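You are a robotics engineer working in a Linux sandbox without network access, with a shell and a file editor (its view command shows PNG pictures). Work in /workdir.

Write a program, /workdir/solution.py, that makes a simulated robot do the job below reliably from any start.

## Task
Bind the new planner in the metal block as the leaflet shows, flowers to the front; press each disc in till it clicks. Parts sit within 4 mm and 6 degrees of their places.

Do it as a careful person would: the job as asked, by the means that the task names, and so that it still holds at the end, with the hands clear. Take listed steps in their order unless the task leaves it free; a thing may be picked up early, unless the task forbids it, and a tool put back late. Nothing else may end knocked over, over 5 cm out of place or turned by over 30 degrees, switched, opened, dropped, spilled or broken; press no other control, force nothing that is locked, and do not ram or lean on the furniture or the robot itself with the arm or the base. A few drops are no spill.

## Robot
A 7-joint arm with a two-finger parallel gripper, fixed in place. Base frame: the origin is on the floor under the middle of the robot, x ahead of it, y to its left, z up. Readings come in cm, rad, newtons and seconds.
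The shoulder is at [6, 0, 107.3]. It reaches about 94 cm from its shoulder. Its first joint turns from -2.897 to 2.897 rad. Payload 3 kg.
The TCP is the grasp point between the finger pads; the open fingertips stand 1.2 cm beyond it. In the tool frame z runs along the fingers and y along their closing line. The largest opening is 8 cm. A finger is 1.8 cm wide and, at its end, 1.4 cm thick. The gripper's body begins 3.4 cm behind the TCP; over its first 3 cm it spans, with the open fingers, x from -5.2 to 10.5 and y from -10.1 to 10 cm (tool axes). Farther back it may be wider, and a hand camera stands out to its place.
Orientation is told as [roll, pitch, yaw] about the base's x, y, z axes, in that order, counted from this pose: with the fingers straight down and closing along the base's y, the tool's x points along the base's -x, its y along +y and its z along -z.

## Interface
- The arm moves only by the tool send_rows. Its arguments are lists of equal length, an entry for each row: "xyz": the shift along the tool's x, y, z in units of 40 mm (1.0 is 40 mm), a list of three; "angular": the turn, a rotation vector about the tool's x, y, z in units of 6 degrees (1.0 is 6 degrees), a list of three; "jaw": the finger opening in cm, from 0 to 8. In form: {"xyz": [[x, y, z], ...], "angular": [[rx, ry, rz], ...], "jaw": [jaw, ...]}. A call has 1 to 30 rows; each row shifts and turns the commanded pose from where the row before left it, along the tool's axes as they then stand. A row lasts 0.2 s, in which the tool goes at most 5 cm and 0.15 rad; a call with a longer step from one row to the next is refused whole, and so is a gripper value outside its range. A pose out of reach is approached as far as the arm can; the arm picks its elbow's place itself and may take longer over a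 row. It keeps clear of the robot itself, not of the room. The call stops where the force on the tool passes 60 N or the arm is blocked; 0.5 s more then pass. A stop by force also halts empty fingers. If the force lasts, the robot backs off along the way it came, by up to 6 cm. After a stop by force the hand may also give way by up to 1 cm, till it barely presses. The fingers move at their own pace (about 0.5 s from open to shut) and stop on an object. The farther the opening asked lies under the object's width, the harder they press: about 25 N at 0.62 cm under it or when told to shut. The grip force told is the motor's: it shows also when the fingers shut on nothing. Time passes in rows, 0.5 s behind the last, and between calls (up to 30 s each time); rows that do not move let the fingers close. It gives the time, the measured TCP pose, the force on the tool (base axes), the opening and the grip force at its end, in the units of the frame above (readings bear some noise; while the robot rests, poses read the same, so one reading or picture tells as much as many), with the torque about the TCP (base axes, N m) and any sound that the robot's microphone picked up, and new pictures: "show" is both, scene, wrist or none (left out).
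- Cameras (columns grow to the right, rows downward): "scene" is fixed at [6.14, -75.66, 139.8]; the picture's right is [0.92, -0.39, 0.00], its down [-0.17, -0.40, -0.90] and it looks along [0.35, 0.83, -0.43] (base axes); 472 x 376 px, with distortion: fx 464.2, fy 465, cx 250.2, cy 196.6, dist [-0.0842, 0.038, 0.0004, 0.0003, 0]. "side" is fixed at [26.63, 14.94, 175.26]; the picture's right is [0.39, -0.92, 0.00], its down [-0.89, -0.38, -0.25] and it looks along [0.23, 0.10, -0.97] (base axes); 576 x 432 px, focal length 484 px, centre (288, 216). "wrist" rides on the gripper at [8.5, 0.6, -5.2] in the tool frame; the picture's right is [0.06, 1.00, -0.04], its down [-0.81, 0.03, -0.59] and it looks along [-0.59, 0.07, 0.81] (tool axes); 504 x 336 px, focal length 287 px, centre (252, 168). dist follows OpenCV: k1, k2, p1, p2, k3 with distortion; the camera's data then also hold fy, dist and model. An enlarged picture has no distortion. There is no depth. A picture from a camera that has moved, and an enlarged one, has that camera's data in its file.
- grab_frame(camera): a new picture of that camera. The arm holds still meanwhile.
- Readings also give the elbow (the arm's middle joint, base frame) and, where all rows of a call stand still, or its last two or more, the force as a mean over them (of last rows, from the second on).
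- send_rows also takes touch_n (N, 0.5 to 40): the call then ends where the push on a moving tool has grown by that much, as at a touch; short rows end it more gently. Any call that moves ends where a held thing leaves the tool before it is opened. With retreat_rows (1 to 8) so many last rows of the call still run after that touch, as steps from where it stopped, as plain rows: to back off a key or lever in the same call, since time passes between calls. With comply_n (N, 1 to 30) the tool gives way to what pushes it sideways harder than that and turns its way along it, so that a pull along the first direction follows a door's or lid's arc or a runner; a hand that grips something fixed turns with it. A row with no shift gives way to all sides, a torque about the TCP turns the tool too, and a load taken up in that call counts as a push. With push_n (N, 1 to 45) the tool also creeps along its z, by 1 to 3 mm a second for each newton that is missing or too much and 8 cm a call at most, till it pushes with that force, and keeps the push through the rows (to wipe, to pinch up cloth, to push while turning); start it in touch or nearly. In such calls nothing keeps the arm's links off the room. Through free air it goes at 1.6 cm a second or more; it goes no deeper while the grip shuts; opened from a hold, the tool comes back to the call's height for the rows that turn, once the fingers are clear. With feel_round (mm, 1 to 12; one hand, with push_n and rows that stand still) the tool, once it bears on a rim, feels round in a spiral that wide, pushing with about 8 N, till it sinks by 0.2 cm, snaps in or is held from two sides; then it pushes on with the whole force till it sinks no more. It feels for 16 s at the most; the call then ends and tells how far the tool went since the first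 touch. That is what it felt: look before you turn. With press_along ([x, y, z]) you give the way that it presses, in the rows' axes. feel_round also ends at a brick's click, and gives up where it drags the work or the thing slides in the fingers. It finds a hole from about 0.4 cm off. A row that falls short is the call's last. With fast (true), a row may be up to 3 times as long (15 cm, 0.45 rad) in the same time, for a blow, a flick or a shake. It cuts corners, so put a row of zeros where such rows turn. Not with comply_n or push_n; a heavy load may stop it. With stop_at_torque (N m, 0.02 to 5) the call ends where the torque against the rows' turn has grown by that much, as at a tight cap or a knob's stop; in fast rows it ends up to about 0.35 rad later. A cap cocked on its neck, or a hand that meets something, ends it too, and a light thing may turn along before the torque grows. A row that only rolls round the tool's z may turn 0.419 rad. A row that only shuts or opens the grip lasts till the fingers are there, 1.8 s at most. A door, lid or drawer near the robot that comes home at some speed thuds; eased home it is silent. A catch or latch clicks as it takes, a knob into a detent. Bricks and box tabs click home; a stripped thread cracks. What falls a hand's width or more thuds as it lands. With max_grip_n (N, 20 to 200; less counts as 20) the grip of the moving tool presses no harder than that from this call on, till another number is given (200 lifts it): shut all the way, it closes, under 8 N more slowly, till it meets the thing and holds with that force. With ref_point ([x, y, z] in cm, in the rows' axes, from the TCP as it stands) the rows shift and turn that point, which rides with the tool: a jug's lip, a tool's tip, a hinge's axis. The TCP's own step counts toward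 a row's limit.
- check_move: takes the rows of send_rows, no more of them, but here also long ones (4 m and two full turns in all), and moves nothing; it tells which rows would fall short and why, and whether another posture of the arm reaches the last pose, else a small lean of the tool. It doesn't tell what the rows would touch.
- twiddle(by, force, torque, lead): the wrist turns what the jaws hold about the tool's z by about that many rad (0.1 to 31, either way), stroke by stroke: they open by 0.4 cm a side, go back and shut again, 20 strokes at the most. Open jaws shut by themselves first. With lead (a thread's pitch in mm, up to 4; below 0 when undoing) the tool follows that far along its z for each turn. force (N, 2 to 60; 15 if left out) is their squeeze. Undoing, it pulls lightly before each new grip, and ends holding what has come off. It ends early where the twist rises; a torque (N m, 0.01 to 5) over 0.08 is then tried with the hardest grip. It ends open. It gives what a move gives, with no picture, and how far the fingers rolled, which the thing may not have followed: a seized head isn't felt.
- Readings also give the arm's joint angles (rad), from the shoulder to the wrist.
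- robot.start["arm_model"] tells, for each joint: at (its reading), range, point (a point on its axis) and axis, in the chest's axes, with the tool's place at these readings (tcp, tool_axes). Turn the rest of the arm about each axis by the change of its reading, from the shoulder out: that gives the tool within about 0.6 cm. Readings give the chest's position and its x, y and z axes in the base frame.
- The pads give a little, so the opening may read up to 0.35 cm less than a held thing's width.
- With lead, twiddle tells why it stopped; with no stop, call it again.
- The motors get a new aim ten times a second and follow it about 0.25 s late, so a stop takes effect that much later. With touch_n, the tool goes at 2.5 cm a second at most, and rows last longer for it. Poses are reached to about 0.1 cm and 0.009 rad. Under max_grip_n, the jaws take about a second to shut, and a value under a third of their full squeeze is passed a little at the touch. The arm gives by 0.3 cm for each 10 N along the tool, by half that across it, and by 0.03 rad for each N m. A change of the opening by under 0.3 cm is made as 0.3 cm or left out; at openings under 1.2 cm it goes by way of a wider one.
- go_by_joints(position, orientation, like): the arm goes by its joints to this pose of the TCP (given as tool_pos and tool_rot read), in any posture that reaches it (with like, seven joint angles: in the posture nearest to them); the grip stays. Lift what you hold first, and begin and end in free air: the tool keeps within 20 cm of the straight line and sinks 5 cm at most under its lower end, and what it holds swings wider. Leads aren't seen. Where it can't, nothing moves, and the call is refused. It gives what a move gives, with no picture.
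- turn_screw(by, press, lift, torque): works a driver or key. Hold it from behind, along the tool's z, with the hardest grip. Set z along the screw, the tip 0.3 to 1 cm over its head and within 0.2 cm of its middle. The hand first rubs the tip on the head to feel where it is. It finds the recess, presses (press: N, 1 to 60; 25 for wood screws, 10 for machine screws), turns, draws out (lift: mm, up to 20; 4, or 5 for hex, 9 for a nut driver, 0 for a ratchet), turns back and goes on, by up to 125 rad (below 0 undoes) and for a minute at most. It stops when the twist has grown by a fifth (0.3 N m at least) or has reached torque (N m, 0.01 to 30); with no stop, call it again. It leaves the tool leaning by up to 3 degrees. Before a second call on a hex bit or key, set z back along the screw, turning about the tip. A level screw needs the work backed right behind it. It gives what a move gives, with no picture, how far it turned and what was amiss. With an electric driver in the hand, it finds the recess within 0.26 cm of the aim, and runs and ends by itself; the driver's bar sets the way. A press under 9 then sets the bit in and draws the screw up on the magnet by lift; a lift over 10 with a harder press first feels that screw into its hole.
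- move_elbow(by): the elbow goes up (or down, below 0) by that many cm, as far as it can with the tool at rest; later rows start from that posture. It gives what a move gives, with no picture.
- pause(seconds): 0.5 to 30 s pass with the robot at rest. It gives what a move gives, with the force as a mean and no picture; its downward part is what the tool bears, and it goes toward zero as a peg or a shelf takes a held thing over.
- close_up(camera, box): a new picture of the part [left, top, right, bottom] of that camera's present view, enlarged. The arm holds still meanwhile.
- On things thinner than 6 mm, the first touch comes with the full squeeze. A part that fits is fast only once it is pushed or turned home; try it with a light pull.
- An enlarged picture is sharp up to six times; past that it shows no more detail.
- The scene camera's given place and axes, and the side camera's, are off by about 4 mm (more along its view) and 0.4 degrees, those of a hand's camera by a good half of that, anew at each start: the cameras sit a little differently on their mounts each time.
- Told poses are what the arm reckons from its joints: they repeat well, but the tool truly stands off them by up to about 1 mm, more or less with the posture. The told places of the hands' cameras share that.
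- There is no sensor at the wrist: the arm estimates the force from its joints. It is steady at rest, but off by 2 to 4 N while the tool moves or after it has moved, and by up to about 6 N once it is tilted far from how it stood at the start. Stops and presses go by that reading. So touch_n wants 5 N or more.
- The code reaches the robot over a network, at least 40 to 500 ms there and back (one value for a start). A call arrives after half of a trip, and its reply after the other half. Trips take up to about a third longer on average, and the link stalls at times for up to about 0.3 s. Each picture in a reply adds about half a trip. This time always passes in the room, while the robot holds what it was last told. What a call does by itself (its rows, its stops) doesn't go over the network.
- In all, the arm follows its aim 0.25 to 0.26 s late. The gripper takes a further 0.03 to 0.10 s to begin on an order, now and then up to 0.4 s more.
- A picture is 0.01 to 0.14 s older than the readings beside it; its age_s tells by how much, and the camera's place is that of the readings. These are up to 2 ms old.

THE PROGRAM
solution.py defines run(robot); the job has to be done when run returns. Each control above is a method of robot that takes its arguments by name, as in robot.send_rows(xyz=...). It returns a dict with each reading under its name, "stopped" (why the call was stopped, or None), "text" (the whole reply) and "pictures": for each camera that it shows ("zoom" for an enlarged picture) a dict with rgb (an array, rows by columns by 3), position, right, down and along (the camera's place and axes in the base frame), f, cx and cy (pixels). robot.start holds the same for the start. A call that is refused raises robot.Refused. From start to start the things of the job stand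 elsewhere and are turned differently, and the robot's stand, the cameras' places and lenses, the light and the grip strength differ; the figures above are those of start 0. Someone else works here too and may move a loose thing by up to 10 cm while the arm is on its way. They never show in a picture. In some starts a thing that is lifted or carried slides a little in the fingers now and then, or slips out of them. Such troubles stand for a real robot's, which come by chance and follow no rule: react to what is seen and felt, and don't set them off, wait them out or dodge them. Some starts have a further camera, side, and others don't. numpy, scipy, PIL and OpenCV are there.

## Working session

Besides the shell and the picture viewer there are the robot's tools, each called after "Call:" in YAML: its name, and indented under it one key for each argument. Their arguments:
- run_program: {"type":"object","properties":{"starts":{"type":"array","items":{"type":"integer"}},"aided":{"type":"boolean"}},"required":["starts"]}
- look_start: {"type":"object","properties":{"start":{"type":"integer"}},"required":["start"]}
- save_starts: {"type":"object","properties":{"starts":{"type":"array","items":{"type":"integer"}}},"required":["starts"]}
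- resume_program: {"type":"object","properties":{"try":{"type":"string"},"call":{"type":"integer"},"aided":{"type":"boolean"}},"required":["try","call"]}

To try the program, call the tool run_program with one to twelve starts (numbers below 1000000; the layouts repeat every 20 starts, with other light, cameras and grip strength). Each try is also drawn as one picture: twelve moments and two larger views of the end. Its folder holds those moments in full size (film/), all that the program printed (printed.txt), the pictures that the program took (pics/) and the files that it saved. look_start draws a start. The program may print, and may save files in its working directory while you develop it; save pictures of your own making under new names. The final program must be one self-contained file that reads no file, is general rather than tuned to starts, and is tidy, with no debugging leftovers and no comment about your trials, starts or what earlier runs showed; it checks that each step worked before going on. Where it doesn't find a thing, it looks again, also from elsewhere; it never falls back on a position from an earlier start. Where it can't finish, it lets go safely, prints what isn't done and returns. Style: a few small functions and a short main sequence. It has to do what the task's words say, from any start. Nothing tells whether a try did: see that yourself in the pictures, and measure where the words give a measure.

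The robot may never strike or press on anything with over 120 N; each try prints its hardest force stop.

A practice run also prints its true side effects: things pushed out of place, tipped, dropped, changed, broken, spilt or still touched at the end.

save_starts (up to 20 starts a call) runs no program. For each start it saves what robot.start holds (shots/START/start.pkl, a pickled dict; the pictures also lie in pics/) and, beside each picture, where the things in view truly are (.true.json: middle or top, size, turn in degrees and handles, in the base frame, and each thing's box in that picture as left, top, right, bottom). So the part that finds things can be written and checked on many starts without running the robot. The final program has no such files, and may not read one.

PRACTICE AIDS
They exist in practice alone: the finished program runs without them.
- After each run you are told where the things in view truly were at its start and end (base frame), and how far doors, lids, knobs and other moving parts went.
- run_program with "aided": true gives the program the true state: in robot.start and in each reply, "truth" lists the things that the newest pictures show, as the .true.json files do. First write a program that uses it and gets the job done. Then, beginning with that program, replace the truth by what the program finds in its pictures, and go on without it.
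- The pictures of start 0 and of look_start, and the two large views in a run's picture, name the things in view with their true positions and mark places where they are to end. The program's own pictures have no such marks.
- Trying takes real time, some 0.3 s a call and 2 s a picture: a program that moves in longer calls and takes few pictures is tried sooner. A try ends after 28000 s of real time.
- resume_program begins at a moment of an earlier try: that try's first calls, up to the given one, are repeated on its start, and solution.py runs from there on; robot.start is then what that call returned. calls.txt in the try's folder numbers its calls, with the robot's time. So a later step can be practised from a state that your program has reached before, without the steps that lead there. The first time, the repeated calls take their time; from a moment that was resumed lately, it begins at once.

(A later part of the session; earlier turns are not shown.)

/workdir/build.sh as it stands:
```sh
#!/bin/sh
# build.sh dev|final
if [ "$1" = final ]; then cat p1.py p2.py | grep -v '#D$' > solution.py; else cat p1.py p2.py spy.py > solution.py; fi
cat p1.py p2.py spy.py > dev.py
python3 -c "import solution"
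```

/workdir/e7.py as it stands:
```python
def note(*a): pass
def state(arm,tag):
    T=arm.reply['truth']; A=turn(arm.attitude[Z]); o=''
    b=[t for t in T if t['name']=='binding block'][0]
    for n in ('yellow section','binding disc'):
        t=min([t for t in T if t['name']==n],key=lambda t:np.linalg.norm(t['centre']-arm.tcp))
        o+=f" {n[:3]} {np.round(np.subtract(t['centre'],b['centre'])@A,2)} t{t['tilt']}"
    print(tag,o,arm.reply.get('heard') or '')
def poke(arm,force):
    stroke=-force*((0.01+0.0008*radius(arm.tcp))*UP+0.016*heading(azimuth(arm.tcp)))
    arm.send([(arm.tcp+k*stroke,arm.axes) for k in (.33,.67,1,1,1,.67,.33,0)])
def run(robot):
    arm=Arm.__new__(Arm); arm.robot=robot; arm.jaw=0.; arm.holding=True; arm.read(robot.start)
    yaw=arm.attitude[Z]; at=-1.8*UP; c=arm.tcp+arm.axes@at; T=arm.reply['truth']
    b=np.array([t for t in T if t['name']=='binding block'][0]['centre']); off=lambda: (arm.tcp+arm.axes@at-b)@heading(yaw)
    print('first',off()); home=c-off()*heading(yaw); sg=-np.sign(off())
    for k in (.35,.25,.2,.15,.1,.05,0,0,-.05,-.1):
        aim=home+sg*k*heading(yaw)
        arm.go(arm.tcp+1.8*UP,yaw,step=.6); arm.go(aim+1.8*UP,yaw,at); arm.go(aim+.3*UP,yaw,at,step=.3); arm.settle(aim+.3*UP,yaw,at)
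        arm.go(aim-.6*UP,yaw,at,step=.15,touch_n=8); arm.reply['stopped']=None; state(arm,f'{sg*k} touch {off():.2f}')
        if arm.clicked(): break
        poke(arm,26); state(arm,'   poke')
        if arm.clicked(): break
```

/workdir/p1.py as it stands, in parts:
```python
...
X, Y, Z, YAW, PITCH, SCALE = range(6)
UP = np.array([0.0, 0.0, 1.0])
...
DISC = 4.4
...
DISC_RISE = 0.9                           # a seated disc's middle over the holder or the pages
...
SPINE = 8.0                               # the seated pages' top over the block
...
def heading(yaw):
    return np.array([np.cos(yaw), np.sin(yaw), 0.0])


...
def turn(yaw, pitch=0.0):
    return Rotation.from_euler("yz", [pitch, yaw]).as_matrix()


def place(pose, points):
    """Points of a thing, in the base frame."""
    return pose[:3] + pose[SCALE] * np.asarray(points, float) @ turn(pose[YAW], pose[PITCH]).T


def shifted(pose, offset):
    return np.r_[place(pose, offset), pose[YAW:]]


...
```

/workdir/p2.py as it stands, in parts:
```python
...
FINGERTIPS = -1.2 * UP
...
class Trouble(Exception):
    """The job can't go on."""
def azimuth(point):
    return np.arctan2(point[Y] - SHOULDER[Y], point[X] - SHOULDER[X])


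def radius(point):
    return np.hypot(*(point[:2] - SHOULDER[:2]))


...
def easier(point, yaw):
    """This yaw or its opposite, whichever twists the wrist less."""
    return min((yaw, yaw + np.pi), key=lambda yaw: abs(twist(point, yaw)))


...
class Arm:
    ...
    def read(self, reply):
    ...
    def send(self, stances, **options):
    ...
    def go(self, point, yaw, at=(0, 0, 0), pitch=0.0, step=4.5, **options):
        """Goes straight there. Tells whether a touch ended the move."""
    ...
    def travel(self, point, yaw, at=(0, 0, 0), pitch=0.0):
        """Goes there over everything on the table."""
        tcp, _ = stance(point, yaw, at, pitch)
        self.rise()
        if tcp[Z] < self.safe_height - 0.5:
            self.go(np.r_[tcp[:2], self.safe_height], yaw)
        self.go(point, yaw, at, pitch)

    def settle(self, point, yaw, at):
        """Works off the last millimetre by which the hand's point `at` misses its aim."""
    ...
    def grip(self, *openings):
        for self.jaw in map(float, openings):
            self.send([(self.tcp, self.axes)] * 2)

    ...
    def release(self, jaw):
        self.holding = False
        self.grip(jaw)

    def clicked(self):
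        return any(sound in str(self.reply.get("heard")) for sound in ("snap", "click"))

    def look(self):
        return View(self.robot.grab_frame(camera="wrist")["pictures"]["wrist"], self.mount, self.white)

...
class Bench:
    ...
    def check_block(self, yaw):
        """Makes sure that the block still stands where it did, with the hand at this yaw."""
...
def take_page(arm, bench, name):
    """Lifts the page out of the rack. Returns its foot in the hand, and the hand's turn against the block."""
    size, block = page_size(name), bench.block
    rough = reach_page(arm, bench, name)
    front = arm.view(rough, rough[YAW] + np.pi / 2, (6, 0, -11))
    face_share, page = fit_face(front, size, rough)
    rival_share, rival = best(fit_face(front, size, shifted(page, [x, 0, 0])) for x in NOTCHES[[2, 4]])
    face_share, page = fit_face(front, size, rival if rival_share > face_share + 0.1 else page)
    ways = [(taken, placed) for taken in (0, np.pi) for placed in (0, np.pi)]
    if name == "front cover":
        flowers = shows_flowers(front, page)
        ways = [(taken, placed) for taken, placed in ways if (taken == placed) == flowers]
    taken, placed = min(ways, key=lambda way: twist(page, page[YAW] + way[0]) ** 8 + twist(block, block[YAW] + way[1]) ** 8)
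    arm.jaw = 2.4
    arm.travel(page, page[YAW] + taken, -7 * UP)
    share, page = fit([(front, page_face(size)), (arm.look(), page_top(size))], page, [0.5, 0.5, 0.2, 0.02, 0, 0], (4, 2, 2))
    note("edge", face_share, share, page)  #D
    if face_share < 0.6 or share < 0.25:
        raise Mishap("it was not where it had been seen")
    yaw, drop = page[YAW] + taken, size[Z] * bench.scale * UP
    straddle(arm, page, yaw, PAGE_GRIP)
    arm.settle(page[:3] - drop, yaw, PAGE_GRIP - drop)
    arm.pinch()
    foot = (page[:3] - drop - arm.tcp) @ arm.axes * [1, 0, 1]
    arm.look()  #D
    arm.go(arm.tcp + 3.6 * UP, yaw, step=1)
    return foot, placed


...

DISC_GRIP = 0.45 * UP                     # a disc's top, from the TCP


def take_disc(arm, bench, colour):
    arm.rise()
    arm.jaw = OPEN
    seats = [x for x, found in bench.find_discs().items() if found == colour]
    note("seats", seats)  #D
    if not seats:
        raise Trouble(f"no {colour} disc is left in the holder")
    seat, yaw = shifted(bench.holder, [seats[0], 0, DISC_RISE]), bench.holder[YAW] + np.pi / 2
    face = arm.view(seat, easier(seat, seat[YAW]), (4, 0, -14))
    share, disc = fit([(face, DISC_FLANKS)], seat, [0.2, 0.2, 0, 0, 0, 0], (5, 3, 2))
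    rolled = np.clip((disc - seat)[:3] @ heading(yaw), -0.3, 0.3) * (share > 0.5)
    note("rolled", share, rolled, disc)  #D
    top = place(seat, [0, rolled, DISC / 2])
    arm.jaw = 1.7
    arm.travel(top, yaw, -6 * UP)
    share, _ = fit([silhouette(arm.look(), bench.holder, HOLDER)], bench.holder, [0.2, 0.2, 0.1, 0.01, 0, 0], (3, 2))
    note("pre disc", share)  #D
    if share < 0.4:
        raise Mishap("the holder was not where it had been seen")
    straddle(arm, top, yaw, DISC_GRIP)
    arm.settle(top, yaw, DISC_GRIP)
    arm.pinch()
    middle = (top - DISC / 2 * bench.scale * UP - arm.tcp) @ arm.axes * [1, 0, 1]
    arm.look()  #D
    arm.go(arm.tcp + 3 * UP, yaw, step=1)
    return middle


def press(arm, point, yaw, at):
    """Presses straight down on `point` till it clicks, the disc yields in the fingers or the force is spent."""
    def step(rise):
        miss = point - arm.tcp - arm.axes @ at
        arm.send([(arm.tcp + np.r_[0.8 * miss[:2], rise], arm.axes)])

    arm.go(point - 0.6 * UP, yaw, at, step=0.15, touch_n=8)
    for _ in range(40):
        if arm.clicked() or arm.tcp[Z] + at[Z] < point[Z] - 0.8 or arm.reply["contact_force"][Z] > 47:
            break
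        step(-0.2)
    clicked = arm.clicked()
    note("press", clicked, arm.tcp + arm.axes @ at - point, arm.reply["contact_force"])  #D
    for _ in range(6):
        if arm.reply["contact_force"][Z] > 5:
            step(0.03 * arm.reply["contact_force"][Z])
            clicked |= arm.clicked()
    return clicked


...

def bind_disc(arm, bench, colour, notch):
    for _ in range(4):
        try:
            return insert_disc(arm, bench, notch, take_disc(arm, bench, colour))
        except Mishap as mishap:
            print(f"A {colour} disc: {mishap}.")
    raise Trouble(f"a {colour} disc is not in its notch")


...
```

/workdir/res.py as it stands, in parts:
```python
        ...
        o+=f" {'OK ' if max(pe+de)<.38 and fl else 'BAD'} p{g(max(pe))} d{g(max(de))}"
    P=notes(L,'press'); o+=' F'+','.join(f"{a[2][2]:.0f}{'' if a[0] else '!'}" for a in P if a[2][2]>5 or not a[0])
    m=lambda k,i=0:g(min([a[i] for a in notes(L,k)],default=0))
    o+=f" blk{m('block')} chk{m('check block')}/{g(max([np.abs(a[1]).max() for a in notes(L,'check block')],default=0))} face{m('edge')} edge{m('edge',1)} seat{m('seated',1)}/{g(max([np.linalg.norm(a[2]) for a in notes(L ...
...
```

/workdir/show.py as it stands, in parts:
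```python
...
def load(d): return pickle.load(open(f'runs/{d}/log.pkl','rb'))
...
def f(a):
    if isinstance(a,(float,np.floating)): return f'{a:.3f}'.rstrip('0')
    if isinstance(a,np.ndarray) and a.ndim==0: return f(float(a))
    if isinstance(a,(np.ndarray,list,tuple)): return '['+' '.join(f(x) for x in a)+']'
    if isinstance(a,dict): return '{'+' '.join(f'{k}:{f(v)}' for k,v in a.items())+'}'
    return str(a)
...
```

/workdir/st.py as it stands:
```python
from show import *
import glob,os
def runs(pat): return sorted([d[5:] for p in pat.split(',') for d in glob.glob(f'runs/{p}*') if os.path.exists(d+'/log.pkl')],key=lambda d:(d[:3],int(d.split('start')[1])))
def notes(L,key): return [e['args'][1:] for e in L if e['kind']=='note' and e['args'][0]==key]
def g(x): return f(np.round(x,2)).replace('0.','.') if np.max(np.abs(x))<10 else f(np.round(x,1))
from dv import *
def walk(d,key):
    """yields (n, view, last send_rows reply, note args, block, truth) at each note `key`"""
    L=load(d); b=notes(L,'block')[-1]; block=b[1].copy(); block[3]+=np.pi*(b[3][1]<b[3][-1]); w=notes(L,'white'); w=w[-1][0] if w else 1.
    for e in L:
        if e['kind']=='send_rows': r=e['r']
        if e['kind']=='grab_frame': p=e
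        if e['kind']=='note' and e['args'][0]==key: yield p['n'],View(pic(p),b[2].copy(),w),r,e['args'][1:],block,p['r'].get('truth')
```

Call:
resume_program:
  try: "017_start157"
  call: 270
  aided: true

```text
start 157: the program ran to its end; ended at 468 s after 57 calls; force stops 0; side effects: bind disc0 is still touched; picture: runs/021_start157/film.png
truly, at the start (base frame, cm): binding block middle [17.8, 56.1, 77.3], turned 38.0 degrees; front cover middle [2.2, 69.1, 81.7], turned -18.0 degrees; pink section middle [1.0, 65.3, 81.3], turned 162.0 degrees; yellow section middle [4.7, 76.9, 81.3], turned -18.0 degrees; blue section middle [5.9, 80.8, 81.3], turned -18.0 degrees; back cover middle [3.4, 72.9, 81.7], turned -18.0 degrees; binding disc middle [31.3, 47.1, 77.5], turned -34.0 degrees; binding disc middle [39.2, 41.8, 77.5], turned -34.0 degrees; binding disc middle [33.9, 45.3, 77.5], turned -34.0 degrees; binding disc middle [44.4, 38.3, 77.5], turned -34.0 degrees; binding disc middle [36.5, 43.6, 77.5], turned -35.0 degrees; binding disc middle [47.0, 36.6, 77.5], turned -34.0 degrees; binding disc middle [41.8, 40.1, 77.5], turned -34.0 degrees; disc rack middle [39.2, 42.0, 75.7], turned -34.0 degrees
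truly, at the end (base frame, cm): binding block middle [17.8, 56.1, 77.3], turned 38.0 degrees; front cover middle [18.8, 54.7, 81.7], turned 38.0 degrees; pink section middle [18.3, 55.4, 82.0], turned 38.0 degrees; yellow section middle [17.8, 56.0, 82.0], turned -142.0 degrees; blue section middle [17.2, 56.7, 82.0], turned -142.0 degrees; back cover middle [16.7, 57.4, 81.7], turned -142.0 degrees; binding disc middle [11.6, 51.3, 88.8], turned 38.0 degrees; binding disc middle [39.2, 41.8, 77.5], turned -34.0 degrees; binding disc middle [33.9, 45.3, 77.5], turned -34.0 degrees; binding disc middle [44.4, 38.3, 77.5], turned -34.0 degrees; binding disc middle [36.5, 43.6, 77.5], turned -35.0 degrees; binding disc middle [47.0, 36.6, 77.5], turned -34.0 degrees; binding disc middle [41.8, 40.1, 77.5], turned -34.0 degrees; page rack middle [3.3, 72.4, 76.5], turned -18.0 degrees; disc rack middle [39.2, 42.0, 75.7], turned -34.0 degrees; leaflet middle [35.8, 87.1, 87.4], turned -27.0 degrees
first 0.10855234828117122
-0.35 touch -0.26  yel [-0.08  0.06  4.7 ] t0 bin [-0.21  7.81 11.6 ] t3 
   poke  yel [-0.08  0.06  4.7 ] t0 bin [-0.35  7.79 11.6 ] t3 
-0.25 touch -0.13  yel [-0.08  0.06  4.7 ] t0 bin [-0.13  7.75 11.6 ] t4 
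   poke  yel [-0.08  0.06  4.7 ] t1 bin [-0.29  7.87 11.6 ] t4 
-0.2 touch -0.15  yel [0.  0.  4.7] t0 bin [-0.13  7.75 11.6 ] t3 
   poke  yel [0.  0.  4.7] t0 bin [-0.27  7.73 11.6 ] t4 
-0.15 touch -0.09  yel [-0.08  0.06  4.7 ] t1 bin [-0.07  7.82 11.6 ] t3 
   poke  yel [-0.08  0.06  4.7 ] t1 bin [-0.15  7.89 11.6 ] t3 
-0.1 touch -0.06  yel [0.  0.  4.7] t0 bin [-0.07  7.82 11.6 ] t4 
   poke  yel [0.  0.  4.7] t0 bin [-0.13  7.75 11.6 ] t4 
-0.05 touch 0.09  yel [0.  0.  4.7] t0 bin [ 0.07  7.84 11.6 ] t3 
   poke  yel [-0.02  0.14  4.7 ] t0 bin [-0.07  7.82 11.6 ] t3 
-0.0 touch 0.08  yel [-0.08  0.06  4.7 ] t1 bin [ 0.06  7.84 11.5 ] t3 
   poke  yel [-0.08  0.06  4.7 ] t1 bin [ 0.06  7.84 11.5 ] t3 
-0.0 touch 0.06  yel [0.  0.  4.7] t0 bin [ 0.08  7.84 11.6 ] t4 
   poke  yel [-0.08  0.06  4.7 ] t1 bin [ 0.02  7.76 11.5 ] t4 
0.05 touch 0.12  yel [0.  0.  4.7] t0 bin [ 0.09  7.7  11.6 ] t4 
   poke  yel [0.  0.  4.7] t0 bin [1.00e-02 7.76e+00 1.16e+01] t4 
0.1 touch 0.17  yel [0.  0.  4.7] t0 bin [ 0.14  7.78 11.5 ] t4 
   poke  yel [-0.08  0.06  4.7 ] t1 bin [ 0.06  7.84 11.5 ] t4
```

Call:
resume_program:
  try: "017_start136"
  call: 244
  aided: true

```text
start 136: the program ran to its end; ended at 397 s after 5 calls; force stops 0; side effects: bind disc2 is still touched; picture: runs/022_start136/film.png
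truly, at the start (base frame, cm): binding block middle [33.9, 42.4, 76.5], turned 90.0 degrees; front cover middle [8.3, 62.7, 80.6], turned -56.0 degrees; pink section middle [14.7, 67.2, 80.3], turned 124.0 degrees; yellow section middle [11.6, 65.0, 80.3], turned -56.0 degrees; blue section middle [2.0, 58.4, 80.3], turned -56.0 degrees; back cover middle [5.1, 60.5, 80.6], turned -56.0 degrees; binding disc middle [54.1, 27.0, 76.7], turned -42.0 degrees; binding disc middle [56.4, 25.0, 76.7], turned -42.0 degrees; binding disc middle [47.5, 33.0, 76.7], turned 140.0 degrees; binding disc middle [45.3, 35.0, 76.7], turned -42.0 degrees; binding disc middle [58.6, 23.0, 76.7], turned -42.0 degrees; binding disc middle [49.7, 31.0, 76.7], turned -42.0 degrees; binding disc middle [51.9, 29.0, 76.7], turned 138.0 degrees; disc rack middle [51.9, 29.0, 74.9], turned -42.0 degrees
truly, at the end (base frame, cm): binding block middle [33.9, 42.4, 76.5], turned 90.0 degrees; front cover middle [35.4, 42.4, 80.6], turned 90.0 degrees; pink section middle [34.6, 42.4, 81.0], turned 90.0 degrees; yellow section middle [33.8, 42.4, 81.0], turned -90.0 degrees; blue section middle [33.1, 42.4, 81.0], turned -90.0 degrees; back cover middle [32.3, 42.4, 80.6], turned -90.0 degrees; binding disc middle [54.2, 27.1, 76.7], turned -42.0 degrees; binding disc middle [56.4, 25.1, 76.7], turned -42.0 degrees; binding disc middle [33.8, 35.1, 87.5], turned -90.0 degrees; binding disc middle [45.4, 35.1, 76.7], turned -42.0 degrees; binding disc middle [58.7, 23.1, 76.7], turned -42.0 degrees; binding disc middle [49.8, 31.1, 76.7], turned -42.0 degrees; binding disc middle [51.8, 28.9, 76.7], turned 138.0 degrees; disc rack middle [51.9, 29.0, 74.9], turned -42.0 degrees; leaflet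 middle [50.2, 62.3, 87.3], turned -55.0 degrees; page rack middle [8.3, 62.7, 75.7], turned -56.0 degrees
first -0.08659231308220486
0.35 touch 0.29  yel [0.  0.  4.5] t0 bin [ 0.1  7.3 11. ] t0 
   poke  yel [0.1 0.  4.5] t0 bin [ 0.1  7.3 11. ] t0 snap
```

```bash
cd /workdir && python3 - <<'E'
s=open('e7.py').read()
s=s[:s.index("    for k in (.35")]+'''    for al,F in ((-.1,26),(-.2,26),(0,30),(0,34),(0,38),(0,42),(0,46),(-.1,46)):
        aim=home-.07*heading(yaw)+al*heading(yaw+np.pi/2)
        arm.go(arm.tcp+1.8*UP,yaw,step=.6); arm.go(aim+1.8*UP,yaw,at); arm.go(aim+.3*UP,yaw,at,step=.3); arm.settle(aim+.3*UP,yaw,at)
        arm.go(aim-.6*UP,yaw,at,step=.15,touch_n=8); arm.reply['stopped']=None; state(arm,f'{al} {F} touch {off():.2f}')
        if arm.clicked(): break
        poke(arm,F); state(arm,'   poke')
        if arm.clicked(): break
'''
open('e7.py','w').write(s)
E
cat p1.py p2.py e7.py > solution.py
```

```text
(no output)
```

Call:
resume_program:
  try: "017_start157"
  call: 270
  aided: true

```text
start 157: the program ran to its end; ended at 432 s after 31 calls; force stops 0; side effects: bind disc0 is still touched; picture: runs/023_start157/film.png
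truly, at the start (base frame, cm): binding block middle [17.8, 56.1, 77.3], turned 38.0 degrees; front cover middle [2.2, 69.1, 81.7], turned -18.0 degrees; pink section middle [1.0, 65.3, 81.3], turned 162.0 degrees; yellow section middle [4.7, 76.9, 81.3], turned -18.0 degrees; blue section middle [5.9, 80.8, 81.3], turned -18.0 degrees; back cover middle [3.4, 72.9, 81.7], turned -18.0 degrees; binding disc middle [31.3, 47.1, 77.5], turned -34.0 degrees; binding disc middle [39.2, 41.8, 77.5], turned -34.0 degrees; binding disc middle [33.9, 45.3, 77.5], turned -34.0 degrees; binding disc middle [44.4, 38.3, 77.5], turned -34.0 degrees; binding disc middle [36.5, 43.6, 77.5], turned -35.0 degrees; binding disc middle [47.0, 36.6, 77.5], turned -34.0 degrees; binding disc middle [41.8, 40.1, 77.5], turned -34.0 degrees; disc rack middle [39.2, 42.0, 75.7], turned -34.0 degrees
truly, at the end (base frame, cm): binding block middle [17.8, 56.1, 77.3], turned 38.0 degrees; front cover middle [18.8, 54.8, 81.7], turned 38.0 degrees; pink section middle [18.3, 55.4, 82.0], turned 38.0 degrees; yellow section middle [17.8, 56.1, 82.0], turned -142.0 degrees; blue section middle [17.3, 56.7, 82.0], turned -142.0 degrees; back cover middle [16.7, 57.4, 81.7], turned -142.0 degrees; binding disc middle [11.7, 51.3, 88.9], turned 38.0 degrees; binding disc middle [39.2, 41.8, 77.5], turned -34.0 degrees; binding disc middle [33.9, 45.3, 77.5], turned -34.0 degrees; binding disc middle [44.4, 38.3, 77.5], turned -34.0 degrees; binding disc middle [36.5, 43.6, 77.5], turned -35.0 degrees; binding disc middle [47.0, 36.6, 77.5], turned -34.0 degrees; binding disc middle [41.8, 40.1, 77.5], turned -34.0 degrees; page rack middle [3.3, 72.4, 76.5], turned -18.0 degrees; disc rack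 middle [39.2, 42.0, 75.7], turned -34.0 degrees; leaflet middle [35.8, 87.1, 87.4], turned -27.0 degrees
first 0.10855234828117122
-0.1 26 touch -0.05  yel [0.  0.  4.7] t0 bin [-0.05  7.68 11.6 ] t4 
   poke  yel [-0.08  0.06  4.7 ] t0 bin [-0.13  7.75 11.6 ] t4 
-0.2 26 touch -0.02  yel [-0.06 -0.08  4.7 ] t0 bin [-0.03  7.54 11.6 ] t4 
   poke  yel [-0.06 -0.08  4.7 ] t0 bin [-0.11  7.61 11.6 ] t4 
0 30 touch -0.07  yel [0.  0.  4.7] t0 bin [-0.07  7.82 11.6 ] t4 
   poke  yel [-0.08  0.06  4.7 ] t0 bin [-0.21  7.81 11.6 ] t4 
0 34 touch 0.02  yel [0.  0.  4.7] t0 bin [ 0.03  7.76 11.6 ] t3 
   poke  yel [-0.08  0.06  4.7 ] t1 bin [-0.11  7.75 11.6 ] t3 
0 38 touch 0.04  yel [0.  0.  4.7] t0 bin [ 0.03  7.76 11.6 ] t3 
   poke  yel [-0.08  0.06  4.7 ] t1 bin [-0.07  7.82 11.6 ] t3 
0 42 touch 0.00  yel [0.  0.  4.7] t0 bin [-0.03  7.76 11.6 ] t4 
   poke  yel [0.  0.  4.7] t0 bin [-1.00e-02  7.76e+00  1.16e+01] t4 snap
```

```bash
cd /workdir
python3 ev.py 01 | grep -E "slide|LEFT|MOVE@[0-9]+ (bind|disc|leaf)" | sed -E 's/MOVE@[0-9]+ page r\[[^]]*\]//g' | cut -c1-330; python3 ev.py 009 | grep -E "slide|LEFT" | cut -c1-300
```

```text
010_start4: |ba |bl LEFT@85(t+5.1 z+16) |ye |pi |fr |go |go |go |go |re |re slide@351[0. -0.4] |re 
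010_start9: |ba |bl |ye  |pi |fr  |go |go |go |go |re slide@320[-0.1 -0.2] |re slide@338[-0.1 -0.1] |re 
012_start6: |ba |bl  |ye |pi |fr  slide@212[0.2 0.1]t0 |go |go |go Not finished: no gold disc is left in the holder
012_start10: |ba |bl |ye |pi  |fr  slide@228[0. -0.5]t0 slide@233[0.1 -0.6]t0 |go |go |go slide@318[0. 0.] |go |re |re |re A gold disc: the fingers missed it.
014_start107: |ba |bl |ye  |pi |fr  slide@209[-0.1 -0.]t1 |go |go |go Not finished: the block was not found
014_start117: |ba |bl  |ye |pi |fr  slide@209[-0. 0.]t0 slide@214[-0.1 -0.5]t0 |go |go |go |go Not finished: no gold disc is left in the holder
014_start119: |ba slide@56[-0.3 -0.2]t3 slide@65[0.8 0.4]t6 Not finished: a page did not enter its slot
015_start114: |ba |bl |ye slide@194[-0.4 0.1]t4 Not finished: a page did not enter its slot
015_start119: |ba |bl slide@131[-0.6 0.1]t6 slide@144[0.6 0.2]t0 slide@157[-0.5 -0.1]t41 Not finished: a page did not enter its slot
015_start122: |ba |bl  |ye |pi |fr  slide@210[0. 0.]t0 |go |go |go |go |re |re |re 
015_start125: |ba |bl |ye slide@121[0.1 -0.]t0 |pi |fr |go |go |go |go |re |re |re 
016_start120: |ba |bl |ye slide@126[0.2 -0.3]t0 |pi |fr |go |go |go |go |re slide@380[-0.1 -0.9] |re |re 
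016_start127: |ba |bl |ye  |pi |fr  |go |go LEFT@281(t+0.0 z+0) |go LEFT@312(t+0.0 z+0) |go LEFT@340(t+0.0 z+0) |re |re |re LEFT@430(t+0.0 z+0) 
016_start129: |ba |bl |ye  |pi |fr  |go slide@245[0.1 -0.1] Not finished: a disc did not click in
016_start131: |ba |bl |ye |pi |fr |go |go |go |go slide@341[-0. -0.3] |re slide@372[-0. -0.2] |re |re 
017_start129: |ba |bl |ye  |pi |fr  |go slide@255[0.1 0.1] |go slide@288[0.1 -0.] |go slide@324[0. -0.] |go slide@353[-0. 0.] |re |re |re slide@473[0.1 -0.1] 
017_start133: |ba |bl  |ye |pi |fr  slide@226[0. 0.]t0 |go |go |go LEFT@328(t+0.0 z+0) |go LEFT@367(t+0.0 z+0) |re LEFT@407(t+0.0 z+0) |re LEFT@444(t+0.0 z+0) |re LEFT@488(t+0.0 z+0) 
017_start143: |ba |bl |ye |pi |fr |go LEFT@235(t+0.0 z+0) Not finished: a disc did not click in
017_start158: |ba |bl  |ye |pi |fr  |go |go |go LEFT@357(t+2.7 z+3) |go |re |re |re A gold disc: it slipped from the fingers.
009_start0: |ba |bl |ye LEFT@110(t+3.1 z+4) |pi |fr |go |go |go slide@267[0. -0.5] |go slide@286[0.1 -0.2] |re slide@307[0. -0.4] |re LEFT@326(t+8.6 z+25) |re 
009_start2: |ba slide@53[-0.2 -0.]t0 |bl MOVE@71 page r[-1.3 -7.2] |ye |pi |fr MOVE@169 page r[1.1 6.5] |go |go |go |go |re |re |re 
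```

```bash
cd /workdir && python3 - <<'E'
s=open('p2.py').read()
a=s.index("def press(arm"); b=s.index("def bind_disc")
s=s[:a]+'''def push(arm, force):
    """One short push straight down, and back. The arm gives upward and outward, so the stroke slants inward."""
    give = (0.01 + 0.0008 * radius(arm.tcp)) * UP + 0.015 * heading(azimuth(arm.tcp))
    arm.send([(arm.tcp - part / 3 * force * give, arm.axes) for part in (1, 2, 3, 3, 3, 2, 1, 0)])


def press_home(arm, home, yaw, at):
    """Presses the hand's point `at` onto `home` till it clicks, or till the disc yields in the fingers."""
    for aside, force in PRESSES:
        point = place(home, [0, aside, 0])
        arm.go(point + 2.6 * UP, yaw, at, step=1)
        arm.settle(point + 2.6 * UP, yaw, at)
        if not arm.go(point - 0.8 * UP, yaw, at, step=0.15, touch_n=8):
            break
        note("touch", arm.clicked(), (arm.tcp + arm.axes @ at - home[:3]) @ turn(home[YAW]))  #D
        if not arm.clicked():
            push(arm, force)
            note("press", arm.clicked(), aside, force)  #D
        if arm.clicked():
            break
    return arm.clicked()


def insert_disc(arm, bench, notch, middle):
    bench.check_block(easier(bench.block, bench.block[YAW] + np.pi / 2))
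    home = shifted(bench.block, [notch, 0, SPINE + DISC_RISE])
    yaw = easier(bench.block, bench.block[YAW] + np.pi / 2)
    arm.travel(place(home, [0, 0, 4]), yaw, middle)
    clicked = press_home(arm, home, yaw, middle)
    arm.release(1.0)
    arm.go(place(home, [0, 0, 4]), yaw, FINGERTIPS, step=1)
    if not clicked:
        arm.grip(0)
        note("fingertips")  #D
        if not press_home(arm, shifted(home, [0, 0, DISC / 2]), yaw, FINGERTIPS):
            raise Trouble("a disc did not click in")


'''+s[b:]
s=s.replace('''# a disc's top, from the TCP
''','''# a disc's top, from the TCP
PRESSES = ((0, 28), (0, 40), (0.12, 48), (-0.12, 48), (0, 48), (0.25, 48), (-0.25, 48))   # cm aside, newtons
''')
s=s.replace("    arm.look()  #D\n    arm.go(arm.tcp + 3 * UP","    arm.go(arm.tcp + 3 * UP").replace("    arm.look()  #D\n    arm.go(arm.tcp + 3.6 * UP","    arm.go(arm.tcp + 3.6 * UP").replace("        arm.look()  #D\n        if not arm.go(mouth + 0.4","        note('over')  #D\n        if not arm.go(mouth + 0.4")
open('p2.py','w').write(s)
r=open('res.py').read()
a=r.index("    P=notes(L,'press')"); b=r.index("    m=lambda")
r=r[:a]+'''    o+=' F'+''.join({'DISC':lambda a:'|','fingertips':lambda a:'T','press':lambda a:f"{a[3]}{'' if a[1] else '!'}"}.get(e['args'][0],lambda a:'')(e['args']) for e in L if e['kind']=='note')
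'''+r[b:]
open('res.py','w').write(r)
open('ev.py','w').write('''# events per run: in-hand offsets by live truth, slips, moves
from st import *
from scipy.spatial.transform import Rotation as Rot
for d in runs(sys.argv[1]):
    L=load(d); o=''; cur=None; ref=None; pos={}
    for e in L:
        if e['kind']=='note' and e['args'][0] in('PAGE','DISC'): cur=e['args'][1]; ref=None
        if e['kind']=='send_rows' and e['r'].get('truth'):
            last=e['r']; jaw=e['kw']['jaw'][-1]; T=last['truth']
            if jaw>0: ref=None; t0=last['t']; z0=last['tool_pos'][2]
            if 'left the tool' in last['text'] and jaw==0: o+=f" {cur[:2]}LEFT@{e['n']}(t+{last['t']-t0:.1f} z+{last['tool_pos'][2]-z0:.0f})"
            if last.get('heard') and last['heard']!='snap': o+=f" {last['heard']}@{e['n']}"
            for t in T:
                if t['name'] in('binding block','page rack','disc rack','leaflet'):
                    if t['name'] in pos and np.linalg.norm(np.subtract(t['centre'],pos[t['name']]))>.3 and not(jaw==.7 and t['name']=='page rack'): o+=f" MOVE@{e['n']} {t['name'][:6]}{f(np.subtract(t['centre'],pos[t['name']])[:2])}"
                    pos[t['name']]=t['centre']
            if cur and jaw==0 and last['width']>.15:
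                name=cur if ' ' in cur else 'binding disc'; c=[t for t in T if t['name']==name]
                if not c: continue
                t=min(c,key=lambda t:np.linalg.norm(np.subtract(t['centre'],last['tool_pos'])))
                rel=np.subtract(t['centre'],last['tool_pos'])@Rot.from_euler('xyz',last['tool_rot']).as_matrix()
                if ref is None: ref=rel
                elif np.abs(rel-ref).max()>.25: o+=f" {cur[:2]}-slide@{e['n']}(t+{last['t']-t0:.0f}){g((rel-ref)[[0,2]].round(1))}"+(f"t{t['tilt']}" if ' ' in cur else ''); ref=rel
    if o: print(d,o[:600])
''')
E
./build.sh dev; python3 ev.py 009,010,012,016,017
```

```text
009_start0  yeLEFT@110(t+3.1 z+4) go-slide@264(t+5)[. -.3] go-slide@285(t+11)[.1 -.3] re-slide@305(t+10)[.1 -.5] reLEFT@326(t+8.6 z+25) thud@326
009_start2  MOVE@67 page r[-1.2 -7.2] bl-slide@67(t+6)[-.1 -.1]t0 MOVE@165 page r[1.1 6.6]
010_start4  blLEFT@85(t+5.1 z+16) MOVE@164 page r[-0.3 0.1] MOVE@203 page r[-0.3 0.] re-slide@349(t+9)[. -.3]
010_start6  MOVE@68 page r[-7.5 2.] MOVE@174 page r[7.4 -2.] thud@179
010_start7  MOVE@101 page r[-4.1 -5.] ye-slide@101(t+6)[.2 -.1]t0 MOVE@168 page r[4.3 5.1] thud, thud, thud@195
010_start8  MOVE@103 page r[-4.4 -4.8] bl-slide@103(t+6)[. -.3]t0 MOVE@205 page r[4.7 5.3]
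010_start9  MOVE@98 page r[-9.6 -2.] MOVE@177 page r[9.2 1.8]
012_start6  MOVE@127 page r[-0.3 0.1] fr-slide@215(t+14)[.3 -.]t1
012_start10  fr-slide@227(t+7)[.1 -.5]t1 fr-slide@230(t+10)[.1 -.6]t0
016_start120  ye-slide@124(t+5)[. -.4]t0 re-slide@379(t+10)[-.1 -.8]
016_start124  MOVE@201 page r[0.5 -0.1]
016_start127  MOVE@219 page r[0.2 0.3]
016_start129  MOVE@207 page r[0.4 0.1] go-slide@247(t+12)[.1 .]
016_start131  pop@314 go-slide@340(t+7)[-. -.3]
017_start129  MOVE@211 page r[0.4 0.2] go-slide@289(t+11)[.1 .] go-slide@321(t+11)[.1 -.] go-slide@352(t+10)[-. -.1]
017_start146  MOVE@128 page r[-0.4 0.1] MOVE@208 page r[0.4 -0.1]
017_start157  MOVE@284 bindin[0. -0.4]
017_start158  MOVE@172 page r[-0.3 -0.2] goLEFT@357(t+2.7 z+3)
```

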